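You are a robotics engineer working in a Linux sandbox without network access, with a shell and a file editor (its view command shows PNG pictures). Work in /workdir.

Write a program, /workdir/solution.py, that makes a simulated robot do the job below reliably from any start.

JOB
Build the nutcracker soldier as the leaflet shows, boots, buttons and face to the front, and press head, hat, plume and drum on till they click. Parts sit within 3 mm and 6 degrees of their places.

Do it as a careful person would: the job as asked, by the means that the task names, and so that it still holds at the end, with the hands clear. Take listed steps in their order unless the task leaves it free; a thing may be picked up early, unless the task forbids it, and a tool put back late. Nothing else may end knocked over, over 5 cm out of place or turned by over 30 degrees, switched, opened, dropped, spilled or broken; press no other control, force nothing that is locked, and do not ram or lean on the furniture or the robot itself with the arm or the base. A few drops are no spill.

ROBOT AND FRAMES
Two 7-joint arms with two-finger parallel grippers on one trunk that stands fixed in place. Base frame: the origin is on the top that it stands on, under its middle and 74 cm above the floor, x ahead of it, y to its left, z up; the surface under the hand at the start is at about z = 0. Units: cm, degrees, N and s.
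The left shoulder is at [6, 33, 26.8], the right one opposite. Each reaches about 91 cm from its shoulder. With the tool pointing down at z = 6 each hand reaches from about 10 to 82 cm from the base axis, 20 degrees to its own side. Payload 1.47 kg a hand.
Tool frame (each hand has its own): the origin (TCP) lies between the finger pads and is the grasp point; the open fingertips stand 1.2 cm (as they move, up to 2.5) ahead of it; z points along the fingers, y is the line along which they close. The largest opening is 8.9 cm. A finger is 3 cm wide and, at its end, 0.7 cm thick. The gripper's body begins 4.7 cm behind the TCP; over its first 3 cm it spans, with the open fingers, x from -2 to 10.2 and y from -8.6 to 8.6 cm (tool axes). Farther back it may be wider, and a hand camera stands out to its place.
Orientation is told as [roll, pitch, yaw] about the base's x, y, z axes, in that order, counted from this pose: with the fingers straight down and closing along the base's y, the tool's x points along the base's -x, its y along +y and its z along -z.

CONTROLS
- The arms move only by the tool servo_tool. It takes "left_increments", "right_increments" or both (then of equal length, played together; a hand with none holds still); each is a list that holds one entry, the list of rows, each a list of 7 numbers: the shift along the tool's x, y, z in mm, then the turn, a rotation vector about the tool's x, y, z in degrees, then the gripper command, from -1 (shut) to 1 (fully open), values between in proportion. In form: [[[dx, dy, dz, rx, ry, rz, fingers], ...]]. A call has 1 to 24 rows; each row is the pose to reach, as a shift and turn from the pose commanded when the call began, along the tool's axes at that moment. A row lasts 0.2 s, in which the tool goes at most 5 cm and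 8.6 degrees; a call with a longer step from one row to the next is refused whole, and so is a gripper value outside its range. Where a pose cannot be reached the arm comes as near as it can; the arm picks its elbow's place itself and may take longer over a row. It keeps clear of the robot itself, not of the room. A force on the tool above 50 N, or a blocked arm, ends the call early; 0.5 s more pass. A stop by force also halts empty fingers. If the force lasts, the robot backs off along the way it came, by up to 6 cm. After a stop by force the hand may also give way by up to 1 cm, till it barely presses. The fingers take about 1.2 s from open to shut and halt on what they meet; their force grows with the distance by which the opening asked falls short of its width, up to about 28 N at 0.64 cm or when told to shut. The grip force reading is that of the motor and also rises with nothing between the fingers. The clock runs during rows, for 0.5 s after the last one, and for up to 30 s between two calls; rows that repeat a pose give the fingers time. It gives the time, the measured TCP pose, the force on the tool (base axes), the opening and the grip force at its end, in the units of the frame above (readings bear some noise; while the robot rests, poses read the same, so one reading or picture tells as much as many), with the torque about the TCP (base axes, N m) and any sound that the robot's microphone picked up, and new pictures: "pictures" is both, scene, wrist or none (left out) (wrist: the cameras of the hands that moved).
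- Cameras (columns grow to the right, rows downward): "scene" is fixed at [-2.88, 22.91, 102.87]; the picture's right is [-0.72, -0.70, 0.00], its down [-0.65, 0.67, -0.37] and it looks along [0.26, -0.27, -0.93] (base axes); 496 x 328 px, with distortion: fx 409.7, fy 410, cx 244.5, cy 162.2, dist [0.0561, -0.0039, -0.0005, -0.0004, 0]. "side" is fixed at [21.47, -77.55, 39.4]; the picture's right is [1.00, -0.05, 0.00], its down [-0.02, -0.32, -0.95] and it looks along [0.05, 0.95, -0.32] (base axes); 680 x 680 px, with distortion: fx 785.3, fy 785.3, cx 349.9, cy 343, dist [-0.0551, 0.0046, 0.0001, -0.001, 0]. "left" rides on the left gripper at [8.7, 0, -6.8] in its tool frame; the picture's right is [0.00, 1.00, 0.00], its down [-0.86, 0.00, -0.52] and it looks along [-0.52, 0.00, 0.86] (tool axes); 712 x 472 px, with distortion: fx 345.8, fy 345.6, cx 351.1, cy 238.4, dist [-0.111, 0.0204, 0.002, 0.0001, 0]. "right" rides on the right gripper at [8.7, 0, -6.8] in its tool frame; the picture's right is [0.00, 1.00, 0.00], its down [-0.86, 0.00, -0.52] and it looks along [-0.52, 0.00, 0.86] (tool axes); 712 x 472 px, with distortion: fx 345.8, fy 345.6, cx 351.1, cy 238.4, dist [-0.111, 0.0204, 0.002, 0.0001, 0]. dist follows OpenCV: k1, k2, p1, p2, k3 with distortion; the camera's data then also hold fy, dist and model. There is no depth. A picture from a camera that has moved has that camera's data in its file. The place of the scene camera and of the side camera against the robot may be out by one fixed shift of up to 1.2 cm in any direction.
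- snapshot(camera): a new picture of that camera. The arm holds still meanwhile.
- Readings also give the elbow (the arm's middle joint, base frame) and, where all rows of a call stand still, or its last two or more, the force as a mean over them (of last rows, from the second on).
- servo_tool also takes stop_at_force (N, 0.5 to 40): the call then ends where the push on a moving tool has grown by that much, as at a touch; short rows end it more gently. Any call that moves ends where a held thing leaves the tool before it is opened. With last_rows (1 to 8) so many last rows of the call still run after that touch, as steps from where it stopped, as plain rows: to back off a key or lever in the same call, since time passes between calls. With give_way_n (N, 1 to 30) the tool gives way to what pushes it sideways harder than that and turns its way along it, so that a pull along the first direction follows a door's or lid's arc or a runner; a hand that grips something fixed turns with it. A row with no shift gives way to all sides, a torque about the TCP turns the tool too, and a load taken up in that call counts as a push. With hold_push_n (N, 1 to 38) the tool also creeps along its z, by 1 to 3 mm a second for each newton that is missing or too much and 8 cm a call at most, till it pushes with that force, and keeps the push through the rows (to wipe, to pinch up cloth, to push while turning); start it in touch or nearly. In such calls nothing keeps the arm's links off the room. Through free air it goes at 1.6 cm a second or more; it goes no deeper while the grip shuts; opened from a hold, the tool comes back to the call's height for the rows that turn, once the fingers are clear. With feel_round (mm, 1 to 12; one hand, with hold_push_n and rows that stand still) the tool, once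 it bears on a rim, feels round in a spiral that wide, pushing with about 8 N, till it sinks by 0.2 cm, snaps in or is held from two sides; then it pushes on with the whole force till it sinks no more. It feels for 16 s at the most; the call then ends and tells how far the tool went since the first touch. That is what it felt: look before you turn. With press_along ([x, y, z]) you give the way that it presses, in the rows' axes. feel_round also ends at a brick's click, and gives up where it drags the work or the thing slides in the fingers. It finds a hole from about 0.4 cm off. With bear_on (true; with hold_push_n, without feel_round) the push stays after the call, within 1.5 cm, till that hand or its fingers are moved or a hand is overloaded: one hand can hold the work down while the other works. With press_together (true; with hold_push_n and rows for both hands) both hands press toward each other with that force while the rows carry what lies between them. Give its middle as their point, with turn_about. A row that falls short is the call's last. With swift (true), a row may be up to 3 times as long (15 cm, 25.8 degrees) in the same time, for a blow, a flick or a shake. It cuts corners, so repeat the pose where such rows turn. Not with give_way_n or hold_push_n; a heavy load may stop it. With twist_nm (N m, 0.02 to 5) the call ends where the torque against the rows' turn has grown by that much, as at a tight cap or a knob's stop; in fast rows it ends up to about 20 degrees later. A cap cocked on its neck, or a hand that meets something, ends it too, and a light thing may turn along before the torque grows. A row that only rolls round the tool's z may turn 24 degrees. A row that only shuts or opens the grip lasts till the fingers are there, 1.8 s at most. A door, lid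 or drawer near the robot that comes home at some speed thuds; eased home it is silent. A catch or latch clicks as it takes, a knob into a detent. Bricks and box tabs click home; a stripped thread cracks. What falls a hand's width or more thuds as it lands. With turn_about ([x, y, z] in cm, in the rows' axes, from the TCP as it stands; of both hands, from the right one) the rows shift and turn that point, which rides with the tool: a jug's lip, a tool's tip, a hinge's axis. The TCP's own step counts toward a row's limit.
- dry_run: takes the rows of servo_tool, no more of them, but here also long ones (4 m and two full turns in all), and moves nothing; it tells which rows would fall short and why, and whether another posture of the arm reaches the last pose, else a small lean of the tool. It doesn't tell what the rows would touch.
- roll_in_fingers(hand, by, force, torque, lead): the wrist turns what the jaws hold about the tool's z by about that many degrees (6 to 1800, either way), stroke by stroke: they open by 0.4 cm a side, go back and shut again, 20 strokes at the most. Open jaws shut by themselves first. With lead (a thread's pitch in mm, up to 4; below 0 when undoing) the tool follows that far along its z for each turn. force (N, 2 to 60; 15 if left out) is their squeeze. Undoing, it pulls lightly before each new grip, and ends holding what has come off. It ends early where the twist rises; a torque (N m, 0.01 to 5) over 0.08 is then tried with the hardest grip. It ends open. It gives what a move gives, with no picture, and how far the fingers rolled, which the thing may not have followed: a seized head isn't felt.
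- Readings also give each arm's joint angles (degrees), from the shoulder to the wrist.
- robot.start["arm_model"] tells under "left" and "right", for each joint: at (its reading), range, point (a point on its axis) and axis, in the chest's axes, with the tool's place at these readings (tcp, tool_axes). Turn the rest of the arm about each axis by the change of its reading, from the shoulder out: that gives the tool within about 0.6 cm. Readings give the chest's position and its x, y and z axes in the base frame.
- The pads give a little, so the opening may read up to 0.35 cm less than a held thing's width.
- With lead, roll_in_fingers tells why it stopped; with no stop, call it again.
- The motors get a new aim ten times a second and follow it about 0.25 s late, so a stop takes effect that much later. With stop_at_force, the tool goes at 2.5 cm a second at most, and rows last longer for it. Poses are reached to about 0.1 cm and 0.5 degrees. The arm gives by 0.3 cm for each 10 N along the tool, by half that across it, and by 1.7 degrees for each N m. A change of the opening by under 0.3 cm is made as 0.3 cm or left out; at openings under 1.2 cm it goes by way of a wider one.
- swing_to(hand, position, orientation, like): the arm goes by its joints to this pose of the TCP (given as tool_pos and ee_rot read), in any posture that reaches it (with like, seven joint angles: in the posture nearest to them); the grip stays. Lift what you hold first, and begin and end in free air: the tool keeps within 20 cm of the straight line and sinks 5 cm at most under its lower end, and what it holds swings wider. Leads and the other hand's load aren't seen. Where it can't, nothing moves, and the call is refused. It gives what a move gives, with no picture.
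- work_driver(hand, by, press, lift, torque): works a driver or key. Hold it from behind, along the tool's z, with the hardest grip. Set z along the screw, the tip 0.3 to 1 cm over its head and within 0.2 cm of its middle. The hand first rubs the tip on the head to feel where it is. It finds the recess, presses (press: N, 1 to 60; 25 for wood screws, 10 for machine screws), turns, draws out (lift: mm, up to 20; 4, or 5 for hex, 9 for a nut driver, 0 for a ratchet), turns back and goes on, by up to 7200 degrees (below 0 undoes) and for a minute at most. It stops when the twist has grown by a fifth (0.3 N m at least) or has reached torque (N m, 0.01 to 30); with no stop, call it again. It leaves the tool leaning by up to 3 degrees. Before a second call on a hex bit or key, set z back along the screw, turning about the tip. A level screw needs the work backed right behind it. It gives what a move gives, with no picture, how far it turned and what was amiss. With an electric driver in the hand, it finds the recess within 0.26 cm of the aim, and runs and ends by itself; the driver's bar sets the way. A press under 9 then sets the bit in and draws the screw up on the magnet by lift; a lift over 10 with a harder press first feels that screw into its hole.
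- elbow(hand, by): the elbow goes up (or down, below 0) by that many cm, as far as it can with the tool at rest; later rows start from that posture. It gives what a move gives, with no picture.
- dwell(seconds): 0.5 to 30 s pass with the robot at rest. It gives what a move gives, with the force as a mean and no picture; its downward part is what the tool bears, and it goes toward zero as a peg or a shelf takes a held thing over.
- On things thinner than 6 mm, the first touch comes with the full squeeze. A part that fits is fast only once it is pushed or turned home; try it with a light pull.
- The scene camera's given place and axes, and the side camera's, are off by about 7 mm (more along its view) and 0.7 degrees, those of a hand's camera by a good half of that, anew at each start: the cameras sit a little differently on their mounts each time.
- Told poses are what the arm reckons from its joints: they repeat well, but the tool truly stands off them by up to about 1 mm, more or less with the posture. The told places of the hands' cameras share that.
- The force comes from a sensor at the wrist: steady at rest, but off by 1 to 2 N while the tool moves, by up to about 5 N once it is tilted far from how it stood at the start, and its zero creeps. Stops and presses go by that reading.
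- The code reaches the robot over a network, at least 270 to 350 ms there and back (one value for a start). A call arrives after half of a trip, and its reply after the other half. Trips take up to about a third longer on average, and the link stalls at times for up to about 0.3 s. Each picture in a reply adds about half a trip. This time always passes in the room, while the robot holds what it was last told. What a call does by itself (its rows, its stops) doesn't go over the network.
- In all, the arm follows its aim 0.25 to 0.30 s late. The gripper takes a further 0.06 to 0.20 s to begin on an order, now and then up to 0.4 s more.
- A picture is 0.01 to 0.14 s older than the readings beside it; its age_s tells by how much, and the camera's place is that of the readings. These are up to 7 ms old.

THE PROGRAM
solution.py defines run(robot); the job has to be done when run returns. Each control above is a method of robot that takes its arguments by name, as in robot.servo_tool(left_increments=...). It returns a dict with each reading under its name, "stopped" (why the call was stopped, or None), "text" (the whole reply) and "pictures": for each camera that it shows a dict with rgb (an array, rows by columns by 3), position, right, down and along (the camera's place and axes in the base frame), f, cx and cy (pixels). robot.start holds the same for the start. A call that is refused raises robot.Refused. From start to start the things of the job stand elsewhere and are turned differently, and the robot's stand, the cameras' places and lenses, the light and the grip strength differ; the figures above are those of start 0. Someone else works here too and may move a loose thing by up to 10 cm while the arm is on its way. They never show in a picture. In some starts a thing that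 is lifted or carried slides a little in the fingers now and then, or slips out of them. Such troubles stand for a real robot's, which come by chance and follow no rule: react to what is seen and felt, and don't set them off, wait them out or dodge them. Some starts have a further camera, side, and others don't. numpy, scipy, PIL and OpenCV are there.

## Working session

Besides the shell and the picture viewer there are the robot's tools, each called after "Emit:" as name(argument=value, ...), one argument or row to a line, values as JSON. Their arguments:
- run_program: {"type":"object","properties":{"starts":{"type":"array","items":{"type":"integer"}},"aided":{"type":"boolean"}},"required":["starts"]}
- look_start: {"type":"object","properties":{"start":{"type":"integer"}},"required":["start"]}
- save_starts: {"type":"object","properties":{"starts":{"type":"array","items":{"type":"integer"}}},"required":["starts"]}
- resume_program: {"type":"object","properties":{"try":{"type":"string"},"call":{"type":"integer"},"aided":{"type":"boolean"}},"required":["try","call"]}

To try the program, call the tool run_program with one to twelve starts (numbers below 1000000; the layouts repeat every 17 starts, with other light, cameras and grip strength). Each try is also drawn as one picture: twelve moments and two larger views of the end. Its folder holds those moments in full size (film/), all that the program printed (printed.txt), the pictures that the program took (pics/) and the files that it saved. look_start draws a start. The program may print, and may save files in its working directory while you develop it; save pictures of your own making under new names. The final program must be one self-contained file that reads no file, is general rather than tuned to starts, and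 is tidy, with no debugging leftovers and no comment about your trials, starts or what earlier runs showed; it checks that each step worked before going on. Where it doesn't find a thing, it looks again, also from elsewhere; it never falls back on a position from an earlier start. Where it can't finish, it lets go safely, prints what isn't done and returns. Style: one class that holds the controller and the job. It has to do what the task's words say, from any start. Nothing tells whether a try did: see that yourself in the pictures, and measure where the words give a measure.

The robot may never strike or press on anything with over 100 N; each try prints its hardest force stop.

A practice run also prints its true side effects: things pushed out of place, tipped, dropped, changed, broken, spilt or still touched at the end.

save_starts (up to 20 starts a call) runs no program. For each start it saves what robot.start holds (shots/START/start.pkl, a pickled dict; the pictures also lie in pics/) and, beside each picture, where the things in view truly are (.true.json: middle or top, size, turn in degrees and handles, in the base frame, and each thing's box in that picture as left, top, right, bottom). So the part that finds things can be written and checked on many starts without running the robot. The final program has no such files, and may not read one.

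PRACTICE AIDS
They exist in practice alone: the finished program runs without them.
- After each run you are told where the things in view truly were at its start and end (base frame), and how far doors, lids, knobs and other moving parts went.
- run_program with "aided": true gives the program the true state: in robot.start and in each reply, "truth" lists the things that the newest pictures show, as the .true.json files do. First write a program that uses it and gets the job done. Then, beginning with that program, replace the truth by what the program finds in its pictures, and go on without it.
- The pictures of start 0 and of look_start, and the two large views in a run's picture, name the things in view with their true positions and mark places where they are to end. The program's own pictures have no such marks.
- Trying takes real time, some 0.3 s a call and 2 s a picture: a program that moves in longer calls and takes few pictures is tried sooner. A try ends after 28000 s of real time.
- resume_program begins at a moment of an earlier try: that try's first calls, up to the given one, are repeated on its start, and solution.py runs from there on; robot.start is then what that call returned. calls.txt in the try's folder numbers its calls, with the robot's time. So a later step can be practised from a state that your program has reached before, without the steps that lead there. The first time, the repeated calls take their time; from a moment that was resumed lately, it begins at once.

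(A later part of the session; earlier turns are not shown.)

```bash
cd /workdir/dev; cat p5_do.py
```

```text
    # ---------------------------------------------------------------------------- taking

    def start_of(self, hand, paths, costs):
        """Goes to the start of the best of these paths, for a picture; gives its index or None."""
        self.park(OTHER[hand])
        plan = self.cheapest(hand, paths, costs, self.carried_balls(hand), self.robot_balls(OTHER[hand]))
        return plan.index if plan and self.travel(hand, plan, "wrist") else None

    def back_off(self, hand, distance):
        self.move(hand, [self.aim[hand] @ shift(z=-distance)], pace=1.0)

    def take(self, thing, plan):
        """Grips a part as planned; tells whether it is in the hand."""
        hand, width, planned = plan.hand, thing.shape.width, thing.pose @ plan.grasp
        thing.gape = plan.gape
        self.set_fingers(hand, width + thing.gape)
        if self.start_of(hand, self.pick_paths(thing, planned[None]), np.zeros(1)) is None:
            self.failures.append((hand, planned))
            return False
        self.inspect(thing, self.observe(hand))
        distance, angle = gap(planned, thing.pose @ plan.grasp)
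        self.note('inspect', '%.2f %.1f' % (distance, angle), [t.name for t in self.lost_things()])
        if self.lost_things() or distance > 0.4 or angle > 6:
            return False
        path = self.pick_paths(thing, (thing.pose @ plan.grasp)[None])[0]
        self.move(hand, path[1:3], pace=2.5, pictures="wrist")
        if self.arrived(hand, path[2]):
            thing.lost = not thing.seat and self.has_moved(thing, self.picture(hand))
            if thing.lost:
                self.note('moved late')
                self.back_off(hand, 4.0)
                return False
            untouched = self.move(hand, path[3:4], pace=0.5, stop_at_force=6)
            if untouched and self.arrived(hand, path[3]):
                self.set_fingers(hand, 0.0)
                if -0.45 < self.opening(hand) - width < 0.3:
                    thing.hand, thing.gripped, thing.views, thing.studied = hand, width, [], False
                    thing.grip = thing.taken = self.centred(thing)
                    return True
                self.set_fingers(hand, width + thing.gape)
                untouched = False
            thing.lost = not (untouched or thing.seat)
            self.move(hand, path[1:2], pace=1.0)
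        self.note('take failed', self.opening(hand))
        self.failures.append((hand, planned))
        return False

    def centred(self, thing):
        """A part's place in the hand once the fingers have pushed its axis to their middle."""
        into_tool = inverse(self.tool(thing.hand))
        found = into_tool @ self.held(thing).frame
        axis = unit(found[:3, 2] * [1, 0, 1])
        wanted = frame(np.cross(Y, axis), Y, axis, found[:3, 3] * [1, 0, 1])
        return wanted @ inverse(found) @ into_tool @ thing.pose

    def let_go(self, thing, pose):
        """Opens the hand that holds a part, which then stands at this pose, and draws back."""
        hand, thing.hand = thing.hand, None
        self.shift_stack(thing, pose)
        if thing.kind == "staff":
            self.set_fingers(hand, thing.shape.width + EASING)
        self.set_fingers(hand, thing.shape.width + RELEASE)
        self.back_off(hand, 6.0)

    # --------------------------------------------------------------------------- placing

    def short_of(self, thing, seat):
        """How far a part still is from home, along its joint."""
        joint = (0, 0, thing.shape.joint)
        return self.way_out(seat) @ (transform(thing.pose, joint) - transform(self.goal(seat), joint))

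    def carry_to(self, thing, seats):
        """Carries a held part to over the handiest of the seats; gives it and the part's turn in it."""
        hand, options, paths, costs = thing.hand, [], [], []
        for seat in seats:
            twirls = spins(Z, AZIMUTHS if seat.any_spin or (thing.shape.turns_freely and seat.base) else [0])
            tools = self.goal(seat) @ twirls @ inverse(thing.grip)
            options += [(seat, twirl) for twirl in twirls]
            paths += list(self.place_paths(seat, tools))
            costs += list(self.tightness(tools, thing, RELEASE, 0.0))
        index = self.start_of(hand, np.array(paths), np.array(costs)) if options else None
        return None if index is None or not thing.hand else options[index]

    def line_up(self, thing, seat, twirl, offset):
        """Brings a held part just before its seat by sight; gives the tool's pose for it at home."""
        hand = thing.hand
        for look in range(4):
            view = self.observe(hand)
            self.check_grip(thing, view)
            seen = not seat.base or self.check_base(seat, view)
            home = moved_by(self.goal(seat) @ twirl @ inverse(thing.grip), offset)
            hover = self.place_paths(seat, home[None])[0, 1]
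            self.note('line', seen, untwist(inverse(self.goal(seat) @ twirl) @ thing.pose), untwist(inverse(thing.taken) @ thing.grip))
            if not seen or self.tightness(home, thing, RELEASE, -0.1) == np.inf:
                return None
            distance, angle = gap(self.aim[hand], hover)
            if look and distance < 0.07 and angle < 1.5:
                break
            if not (self.move(hand, [hover], pace=0.6, pictures="wrist", stop_at_force=5) and thing.hand):
                return None
        return home

    def lower_in(self, thing, seat, home):
        """Lowers a held part into its joint, and stirs it where it meets the rim; tells whether it went in."""
        hand, rim, rest = thing.hand, max(seat.depth - 0.3, 0.5), self.force(thing.hand)
        self.move(hand, [moved_by(home, (seat.depth - 0.45) * Z)], pace=0.15, stop_at_force=3)
        self.note('in', untwist(inverse(home) @ self.tool(hand)), '%.2f' % self.short_of(thing, seat))
        if thing.hand and rim < self.short_of(thing, seat) < seat.depth + 0.2:
            self.servo(hand, moved_by([self.aim[hand]] * len(STIRRING), STIRRING), pictures="none",
                       hold_push_n=max(3 + float(rest[2]), 1), press_along=(-self.aim[hand][2, :3]).tolist())
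            self.note('stirred', '%.2f' % self.short_of(thing, seat))
        if not thing.hand or self.short_of(thing, seat) > rim:
            return False
        self.move(hand, [moved_by(home, -0.1 * Z)], pace=0.15, stop_at_force=4)
        self.note('home', '%.2f' % self.short_of(thing, seat))
        return bool(thing.hand)

    def slide_in(self, thing, seat, home):
        """Slides an arm's peg into the coat, watching that the figure does not give way instead.

        Tells whether it went in far enough to hold. Pulling a tight peg out again would lift the coat.
        """
        hand, coat, way, rest = thing.hand, self.things[seat.base], self.way_out(seat), self.force(thing.hand)
        upright, foot = coat.pose, self.things["plinth"].pose @ shift(0, 0.8, PLINTH_TOP)
        for left in (1.2, 0.8, 0.35, -0.1):
            self.move(hand, [moved_by(home, left * way)], pace=0.15, pictures="wrist", stop_at_force=5)
            if not thing.hand:
                break
            view = self.picture(hand)
            self.backdrop([view])
            self.fit([Record(things=[coat], frame=foot, slack=(0.05, 0.05, 0.02, 0.5, 2.0, 0.1))], [view], (20, 10, 4, 2))
            short = self.short_of(thing, seat)
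            self.note('slide', left, '%.2f' % short, untwist(inverse(upright) @ coat.pose), self.force(hand) - rest)
            if short - left > 0.33:
                break
        coat.pose = upright
        if thing.hand and 0.2 < short < 1.0:
            self.move(hand, [moved_by(home, short * way)], pace=0.15)
        return bool(thing.hand) and short < 1.0

    def press(self, hand, home, most):
        """Presses down, from a touch near the tool's home pose, till a click; tells if there was one."""
        snaps, rest = self.snaps, self.force(hand)
        for _ in range(9):
            offset = self.tool(hand)[:3, 3] - home[:3, 3]
            if self.snaps > snaps or self.force(hand)[2] - rest[2] > most or offset[2] < -0.8:
                break
            self.move(hand, [moved_by(self.aim[hand], [*(-0.7 * offset[:2]), -0.17])], pace=0.1)
            self.note('press', self.tool(hand)[:3, 3] - home[:3, 3], self.force(hand) - rest, self.state.get('heard'))
        self.move(hand, [moved_by(home, (self.tool(hand)[2, 3] - home[2, 3] + 0.05) * Z)], pace=0.3)
        return self.snaps > snaps

    def put(self, thing, seats):
        """Puts a held part into one of the seats and lets go; tells whether that worked."""
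        hand, chosen = thing.hand, self.carry_to(thing, seats)
        if not chosen:
            return False
        (seat, twirl), snaps = chosen, self.snaps
        sideways = thing.kind == "arm" and seat.base == "coat"
        for offset in ARM_OFFSETS if sideways else PEG_OFFSETS:
            home = self.line_up(thing, seat, twirl, self.things["plinth"].pose[:3, :3] @ offset)
            if home is None:
                return False
            if (self.slide_in if sideways else self.lower_in)(thing, seat, home):
                break
            self.move(hand, self.place_paths(seat, home[None])[0, 1:2], pace=0.3, pictures="wrist")
            if not thing.hand:
                return False
        else:
            return False
        if seat.clicks and thing.shape.turns_freely and self.snaps == snaps:
            self.press(hand, home, 13)
        if not thing.hand:
            return False
        thing.clicked, short = seat.clicks and self.snaps > snaps, self.short_of(thing, seat)
        self.let_go(thing, moved_by(self.goal(seat) @ twirl, short * (short > 0.2) * self.way_out(seat)))
        if any(seat is each for each in STEPS[thing.kind]):
            thing.seat, thing.fault, thing.corrections = seat, 0.0, 0
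        else:
            thing.lost = True
        return True

    def set_down(self, thing):
        """Lowers a held part onto the table in the open, as it hangs, and lets go."""
        hand, balls = thing.hand, self.carried_balls(thing.hand)
        tools = spins(Z, AZIMUTHS) @ self.tool(hand)
        tools[:, :3, 3] = 0
        tools[:, 2, 3] = (balls[:, 3] - transform(tools, balls[:, :3])[..., 2]).max(-1)
        tools = np.reshape([spot @ tools for spot in self.open_spots(thing)], (-1, 4, 4))
        paths = np.stack([moved_by(tools, 3 * Z), moved_by(tools, 0.5 * Z)], 1)
        self.start_of(hand, paths, np.where(self.room(paths[:, 1], balls) > 0.2, 0.0, np.inf))
        height = (transform(self.tool(hand), balls[:, :3])[:, 2] - balls[:, 3]).min()
        self.move(hand, [moved_by(self.aim[hand], -(height + 0.3) * Z)], pace=0.4, stop_at_force=3)
        if thing.hand:
            self.let_go(thing, shift(*thing.pose[:2, 3]))
        thing.seat, thing.lost = None, True

    def empty_hands(self):
        """Fingers that have lost a part may have shut on its peg: then it is set down."""
        while self.dropped:
            hand, thing = self.dropped.pop()
            self.call("dwell", seconds=2.0)
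            if self.opening(hand) > 0.4:
                self.note('CAUGHT', thing.name, self.opening(hand))
                pads = transform(inverse(thing.grip), (0, 0, fingertip(0.8) - 1.2))
                thing.grip = thing.grip @ shift(z=pads[2] - thing.shape.height + 0.6)
                thing.hand, thing.gripped = hand, self.opening(hand)
                self.set_down(thing)

    def deliver(self, thing, seat):
        """Lifts a gripped part and puts it into a seat, or else down in a safe place."""
        hand = thing.hand
        self.move(hand, [moved_by(self.aim[hand], 4 * Z)], pace=1.0, pictures="wrist")
        if thing.hand:
            self.measure_grip(thing)
        for _ in range(2):
            if not thing.hand or self.put(thing, [seat]):
                return
            self.note('put failed')
            if thing.hand:
                self.move(hand, [moved_by(self.aim[hand], 1.5 * self.way_out(seat) + 3 * Z)], pace=1.0)
                self.audit(self.things["plinth"])
                self.recover()
        self.failures.append((hand, self.goal(seat) @ inverse(thing.grip)))
        if thing.hand and not self.put(thing, self.stands(thing)) and thing.hand:
            self.set_down(thing)

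    def reach_for(self, thing, paths, costs, opening):
        """Takes the handier hand, with this opening, along the best of these paths (n, 3, 4, 4) to
        its second pose, from which on it may touch the thing; gives the plan, or None."""
        balls = hand_balls(opening)
        room = self.room(paths[:, 1], balls)
        paths, costs, room = paths[room > 0.15], costs[room > 0.15], room[room > 0.15]
        if not len(paths):
            return None
        for stretch, skip in ((paths[:, 1::-1], []), (paths[:, 1:], [thing.name])):
            for tools in densify(stretch, 1.5, 15.0).swapaxes(0, 1):
                clear = room > 0.15
                room[clear] = np.minimum(room[clear], self.room(tools[clear], balls, skip))
        costs = np.where(room > 0.15, costs - room, np.inf)
        plans = [self.cheapest(hand, paths, costs, balls, self.parked_balls(OTHER[hand])) for hand in HANDS]
        plan = min(filter(None, plans), key=lambda each: each.cost + self.parked(each.hand), default=None)
        self.note('reach', thing.name, np.isfinite(costs).sum(), plan and (plan.hand, round(plan.cost, 1), plan.index))
        if not plan or plan.cost > MARGINAL - 5:
            return None
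        self.set_fingers(plan.hand, opening)
        if self.start_of(plan.hand, plan.path[None], np.zeros(1)) is None:
            return None
        return plan if self.move(plan.hand, plan.path[1:2], pace=1.0, stop_at_force=4) else None

    def pushes(self, thing):
        """The level shifts by which a part can slide, each with a cost that falls with the room it gains."""
        balls = self.load_balls(thing, thing.pose)
        slabs = [self.things[name] for name in ("rack", "plinth")]
        beneath = [slab.name for slab in slabs if floor_under(self.middle(thing), [slab])]
        obstacles = self.obstacles([thing.name] + beneath) + STAND
        lengths = np.arange(13.0)
        shifts = spins(Z, AZIMUTHS)[:, None, :3, 0] * lengths[:, None]
        room = (distance_to(obstacles, shifts[:, :, None] + balls[:, :3]) - balls[:, 3]).min(-1)
        ends = self.middle(thing) + shifts
        outside = np.maximum(np.abs(ends[..., :2] - TABLE_MIDDLE) - TABLE_HALF + 10, 0).sum(-1)
        costs = (0.15 * lengths + 0.3 * outside - np.minimum(room, 3) + self.random.uniform(0, 0.5, room.shape)
                 - 0.5 * np.minimum(distance_to(obstacles, ends + 8 * Z), 10))
        for place in self.cramped:
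            costs += np.maximum(6 - np.linalg.norm(ends - place, axis=-1), 0)
        free = (np.minimum.accumulate(room, 1) > min(room[0, 0], 0.5) - 0.3) & np.isin(lengths, (3, 7, 12))
        return zip(shifts[free], costs[free] - costs.min())

    def pushing_poses(self, floor):
        """The tool's poses (n, 4, 4) that have the shut fingertips just over the floor, and their leans."""
        choices = [(0, 0, roll) for roll in range(0, 360, 45)]
        choices += product(range(0, 360, 45), (25, 50), range(0, 360, 90))
        tools = np.array([turn(Z, toward) @ turn(Y, lean) @ turn(Z, roll) @ TOOL_DOWN @ shift(z=0.3 - fingertip(0.0))
                          for toward, lean, roll in choices])
        balls = hand_balls(0.0)
        lifts = 0.25 + (balls[:, 3] - transform(tools, balls[:, :3])[..., 2]).max(-1)
        tools[:, 2, 3] += floor + lifts
        return tools[lifts < 1.6], np.array(choices)[lifts < 1.6, 1]

    def shove(self, thing):
        """Pushes a part that cannot be gripped where it lies to a freer place, with shut fingertips."""
        corners = transform(thing.pose, thing.shape.corners)
        hands, leans = self.pushing_poses(corners[:, 2].min())
        middle, bounds, paths, costs = self.middle(thing), placed(thing.shape.bounds, thing.pose), [], []
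        self.cramped.append(middle)
        for (push, cost), apart in product(self.pushes(thing), (1.3, 2.1)):
            way, across = unit(push), unit(np.cross(Z, push))
            extent = (corners - middle) @ across
            glancing = np.abs(np.sin(2 * np.radians(angle_between(way, thing.pose[:3, 2]))))
            for aside in np.linspace(extent.min(), extent.max(), 7):
                line = middle + aside * across + np.outer(np.arange(-14, 8, 0.2), way)
                tools = moved_by(hands, line[np.argmax(distance_to(bounds, line) < apart) - 1] * [1, 1, 0])
                paths.append(np.stack([tools @ shift(z=-5.0), tools, moved_by(tools, push + (apart - 1) * way)], 1))
                costs.append(cost + 0.4 * abs(aside) + 4 * (aside / np.ptp(extent)) ** 2 + glancing + leans / 100)
        plan = paths and self.reach_for(thing, np.concatenate(paths), np.concatenate(costs), 0.0)
        if plan:
            start = self.tool(plan.hand)[:3, 3]
            self.move(plan.hand, plan.path[2:], pace=0.4, stop_at_force=6)
            pushed = self.tool(plan.hand)[:3, 3] - start
            self.note('SHOVE', thing.name, self.middle(thing), pushed)
            thing.pose = moved_by(thing.pose, pushed * [1, 1, 0])
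            self.move(plan.hand, plan.path[1::-1], pace=1.0, stop_at_force=6)

    def press_with_fingertips(self, thing):
        """Presses a part home from above."""
        height, opening = PRESS_AT[thing.kind]
        tools = thing.pose @ shift(z=height) @ spins(Z, AZIMUTHS) @ TOOL_DOWN @ shift(z=-fingertip(opening))
        paths = np.stack([moved_by(tools, 4 * Z), moved_by(tools, 0.8 * Z), tools], 1)
        plan = self.reach_for(thing, paths, np.zeros(len(paths)), opening)
        if plan:
            hand, snaps = plan.hand, self.snaps
            self.move(hand, plan.path[2:], pace=0.15, stop_at_force=3)
            thing.clicked = self.snaps > snaps or self.press(hand, plan.path[2], 30)
            self.shift_stack(thing, moved_by(thing.pose, -thing.clicked * self.short_of(thing, thing.seat) * Z))
            self.back_off(hand, 5.0)

    def nudge(self, arm):
        """Pushes an arm's shoulder home with an edge of the shut fingertips."""
        shoulder, way = self.goal(arm.seat) @ shift(arm.shape.width / 2 - 0.1, 0, arm.shape.joint), self.way_out(arm.seat)
        choices = list(product(range(-90, 91, 15), range(45, 91, 15), range(0, 360, 90)))
        tools = np.array([shoulder @ turn(X, lean) @ turn(Y, slant) @ shift((0.7 if roll % 180 else 1.5) * (slant < 90))
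                          @ turn(Z, roll) @ TOOL_DOWN @ shift(z=-fingertip(0.0)) for lean, slant, roll in choices])
        before = moved_by(tools, (self.short_of(arm, arm.seat) + 0.6) * way)
        plan = self.reach_for(arm, np.stack([before @ shift(z=-4.0), before, tools], 1), np.zeros(len(tools)), 0.0)
        if plan:
            self.move(plan.hand, plan.path[2:], pace=0.1, stop_at_force=4)
            self.shift_stack(arm, self.goal(arm.seat))
            self.move(plan.hand, plan.path[1:2], pace=0.1)
            self.back_off(plan.hand, 4.0)

    def stand_up(self, staff):
        """Grips the staff high up, as it leans in its hole, brings it upright and eases the fingers off it."""
        upright = self.goal(staff.seat) @ turn(Z, self.deviation(staff)[2])
        choices = np.array([(height, side * slant, azimuth) for (height, slant), side, azimuth
                            in product(STAFF_HOLDS, (-1, 1), AZIMUTHS)])
        tools = np.array([staff.pose @ shift(z=height) @ turn(Z, azimuth) @ turn(Y, slant) @ TOOL_DOWN
                          @ shift(z=1.0 - fingertip(1.0)) for height, slant, azimuth in choices])
        plan = self.reach_for(staff, np.stack([tools @ shift(z=-6.0), tools, tools], 1), -0.15 * choices[:, 0], 2.4)
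        if plan:
            self.set_fingers(plan.hand, 0.0)
            self.note('standup', self.opening(plan.hand), np.round(plan.path[1][2, 2:], 2))
            self.move(plan.hand, [upright @ inverse(staff.pose) @ self.aim[plan.hand]], pace=0.1)
            self.set_fingers(plan.hand, self.opening(plan.hand) + EASING)
            self.set_fingers(plan.hand, 2.4)
            self.shift_stack(staff, upright)
            self.back_off(plan.hand, 6.0)

    def straighten(self, thing):
        """Grips a part that is in its seat, and turns and pushes it to its place."""
        thing.gape = RELEASE
        seat, plan = thing.seat, self.plan_transfer(thing, [thing.seat])
        if plan and (plan.cost < 5 or thing.fault > 1) and self.take(thing, plan):
            twirl = turn(Z, self.deviation(thing)[2] * thing.shape.turns_freely)
            pose = moved_by(self.goal(seat) @ twirl, seat.clicks * self.short_of(thing, seat) * Z)
            home = moved_by(pose @ inverse(thing.grip), 0.07 * Z)
            self.move(plan.hand, [home], pace=0.3, stop_at_force=8)
            self.move(plan.hand, [moved_by(home, -0.15 * self.way_out(seat))], pace=0.15, stop_at_force=6)
            if thing.hand:
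                self.let_go(thing, pose)

    def correct(self, thing):
        """Sets right what is amiss with a seated part."""
        if not self.crooked(thing):
            self.press_with_fingertips(thing)
        elif thing.kind == "arm" and self.short_of(thing, thing.seat) > 0.08:
            self.nudge(thing)
        elif thing.kind == "staff" and self.short_of(thing, thing.seat) < 0.2:
            self.stand_up(thing)
        else:
            self.straighten(thing)

    # ------------------------------------------------------------------------- the job

    def audit(self, thing):
        """Looks at the figure from its front and measures a part, or for the plinth all parts."""
        plinth = self.things["plinth"]
        whole, front = thing is plinth, np.degrees(np.arctan2(*plinth.pose[1::-1, 1]))
        target = transform(thing.pose, (0, 0, 10.0 if whole else min(thing.shape.height / 2, 2.5)))
        views = self.views_of(target, front + np.array([-25, 25]), 35, 27 if whole else 20)
        if not views:
            return
        self.backdrop(views)
        plinth.lost = self.fit([self.at_rest(plinth)], views, (8, 4, 2))[0] < 0.4
        for part in [] if plinth.lost else self.stack(plinth)[1:]:
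            if part.seat and (whole or part is thing or (thing.seat and part.name == thing.seat.base)):
                self.measure(part, views)

    def deviation(self, part):
        """How a seated part is off its place: the shift of its joint, its tilt and its spin."""
        joint = shift(z=part.shape.joint)
        off = inverse(self.goal(part.seat) @ joint) @ part.pose @ joint
        return off[:3, 3], angle_between(off[:3, 2], Z), np.degrees(np.arctan2(off[1, 0], off[0, 0]))

    def measure(self, part, views):
        """Finds what share of its tolerance a seated part is off its place, or that it is gone."""
        goal, fits = self.goal(part.seat), []
        starts = [part.pose] + [goal] * int(np.linalg.norm(self.deviation(part)[0]) > 0.15)
        if part.kind == "staff":
            starts += [goal] + [goal @ turn(Z, way) @ turn(X, 2.7) for way in range(0, 360, 60)]
        for pose in starts:
            self.shift_stack(part, pose)
            group = self.at_rest(part)
            fits.append((self.fit([group], views, (8, 4, 2))[0], group.score, part.pose))
        share, _, pose = max(fits, key=lambda each: each[1])
        self.shift_stack(part, pose)
        if part.kind in ("leg", "head") and not part.clicked:
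            share = self.find_spin(part, views, self.at_rest)
        if share < 0.45 and any(self.has_moved(part, view) for view in views):
            self.note('gone', part.name, share)
            for rider in self.stack(part):
                rider.seat, rider.clicked, rider.lost = None, False, True
            return
        away, tilt, spin = self.deviation(part)
        waits = part.seat.clicks and not part.clicked
        middle = transform(inverse(goal), self.middle(part)) - part.shape.height / 2 * Z
        part.fault = max(*np.linalg.norm(np.array([away, middle]) * [1, 1, not waits], axis=1) / 0.3,
                         np.hypot(tilt, spin * (not part.shape.turns_freely)) / 6)
        part.views = list(views) if self.needs_work(part) else []
        self.note('audit', part.name, '%.2f' % share, away, 't %.1f s %.1f' % (tilt, spin * (not part.shape.turns_freely)), '%.2f' % part.fault)
        if part.fault < 0.8 and not self.needs_work(part):
            self.shift_stack(part, goal @ turn(Z, spin))

    def crooked(self, part):
        """Whether a seated part is worth a correction. The parts that others are lined up with
        are set closely while they can still be reached, and so are the arms, which sag."""
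        next_one = {"leg": "coat", "coat": "head", "head": "hat"}.get(part.kind)
        close = 0.45 if next_one and not self.things[next_one].seat else 0.55 if part.kind == "arm" else 0.8
        return part.fault > (close if part.corrections < 3 else 0.8) and part.corrections < 7 and not part.clicked

    def needs_work(self, part):
        return not part.seat or self.crooked(part) or (part.seat.clicks and not part.clicked and part.corrections < 10)

    def transfer(self, thing, seats):
        """Takes a loose part one step nearer to its seat."""
        plans = []
        for gape in (GAPE, NARROW_GAPE):
            if all(plan.cost > MARGINAL for plan in plans):
                thing.gape = gape
                plans += filter(None, [self.plan_step(thing, seats)])
        plan = min(plans, key=lambda each: each.cost - 6 * each.gape, default=None)
        self.note('plan', plan and (plan.gape, plan.hand, plan.seat.base, round(plan.cost, 1), untwist(plan.grasp)))
        if not plan:
            self.shove(thing)
            thing.lost = True
        elif self.take(thing, plan):
            self.deliver(thing, plan.seat)

    def work_on(self, thing, seats):
        """Does the next thing that this part needs."""
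        if not thing.seat:
            if not thing.studied:
                self.study(thing)
            if not thing.lost:
                self.transfer(thing, seats)
        else:
            self.correct(thing)
            thing.corrections += 1
        if thing.seat:
            self.audit(thing)

    def look_round(self):
        for hand in HANDS:
            self.move(hand, [moved_by(self.aim[hand], max(37 - self.aim[hand][2, 3], 0.1) * Z)])
        views = self.survey()
        self.find_all(views)
        for _ in range(3):
            if self.lost_things():
                views = []
            if not self.recover():
                return
            top = transform(self.things["plinth"].pose, (0, 0, PLINTH_TOP))
            for hand in HANDS:
                views += self.views_of(top, (0, 180), 80, 14, [hand]) + self.views_of(top, (45,), 35, 20, [hand])
            if not self.lost_things():
                break
        self.calibrate(views, (8, 4, 2, 2))
        self.note('mount', *[untwist(inverse(CAMERA_MOUNT) @ self.mount[hand]) for hand in HANDS])

    def next_part(self):
        """The first part in the leaflet's order that needs work, with the seats it may take."""
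        for kind in STEPS:
            parts = [thing for thing in self.things.values() if thing.kind == kind and self.needs_work(thing)]
            for part in parts:
                if part.seat:
                    return part, [part.seat]
            if parts:
                return self.first_of(parts, self.free_seats(parts[0]))
        return None, []

    def build(self):
        """Works through the leaflet. The whole figure is checked before the staff stands in
        the way of an arm, and at the end."""
        checked = False
        for _ in range(30):
            self.checkpoint('next')
            if not self.recover():
                return
            thing, seats = self.next_part()
            if not checked and (not thing or (thing.kind == "staff" and not thing.seat)):
                self.audit(self.things["plinth"])
                checked = True
                continue
            if not thing or not self.see_through(thing, seats):
                return
            checked = False

    def see_through(self, thing, seats):
        """Works on a part till it needs no more; tells whether the job can go on."""
        for _ in range(14):
            self.checkpoint(thing.name)
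            self.work_on(thing, seats)
            if thing.hand or not self.recover():
                return False
            if not self.needs_work(thing):
                break
        return bool(thing.seat)

    def finish(self):
        """Puts down what the hands still hold, takes them clear and tells how the job stands."""
        for hand in HANDS:
            if self.load(hand):
                self.set_down(self.load(hand))
            self.park(hand)
        undone = [thing.name for thing in self.things.values() if thing.kind in STEPS
                  and (not thing.seat or thing.fault > 1 or thing.clicked != thing.seat.clicks)]
        print("Not done: " + ", ".join(undone) if undone else "The soldier is built.")

    def do_job(self):
        try:
            self.look_round()
            self.build()
        except self.robot.Refused as refusal:
            print("A call was refused:", refusal)
        finally:
            self.finish()


def run(robot):
    Builder(robot).do_job()
```

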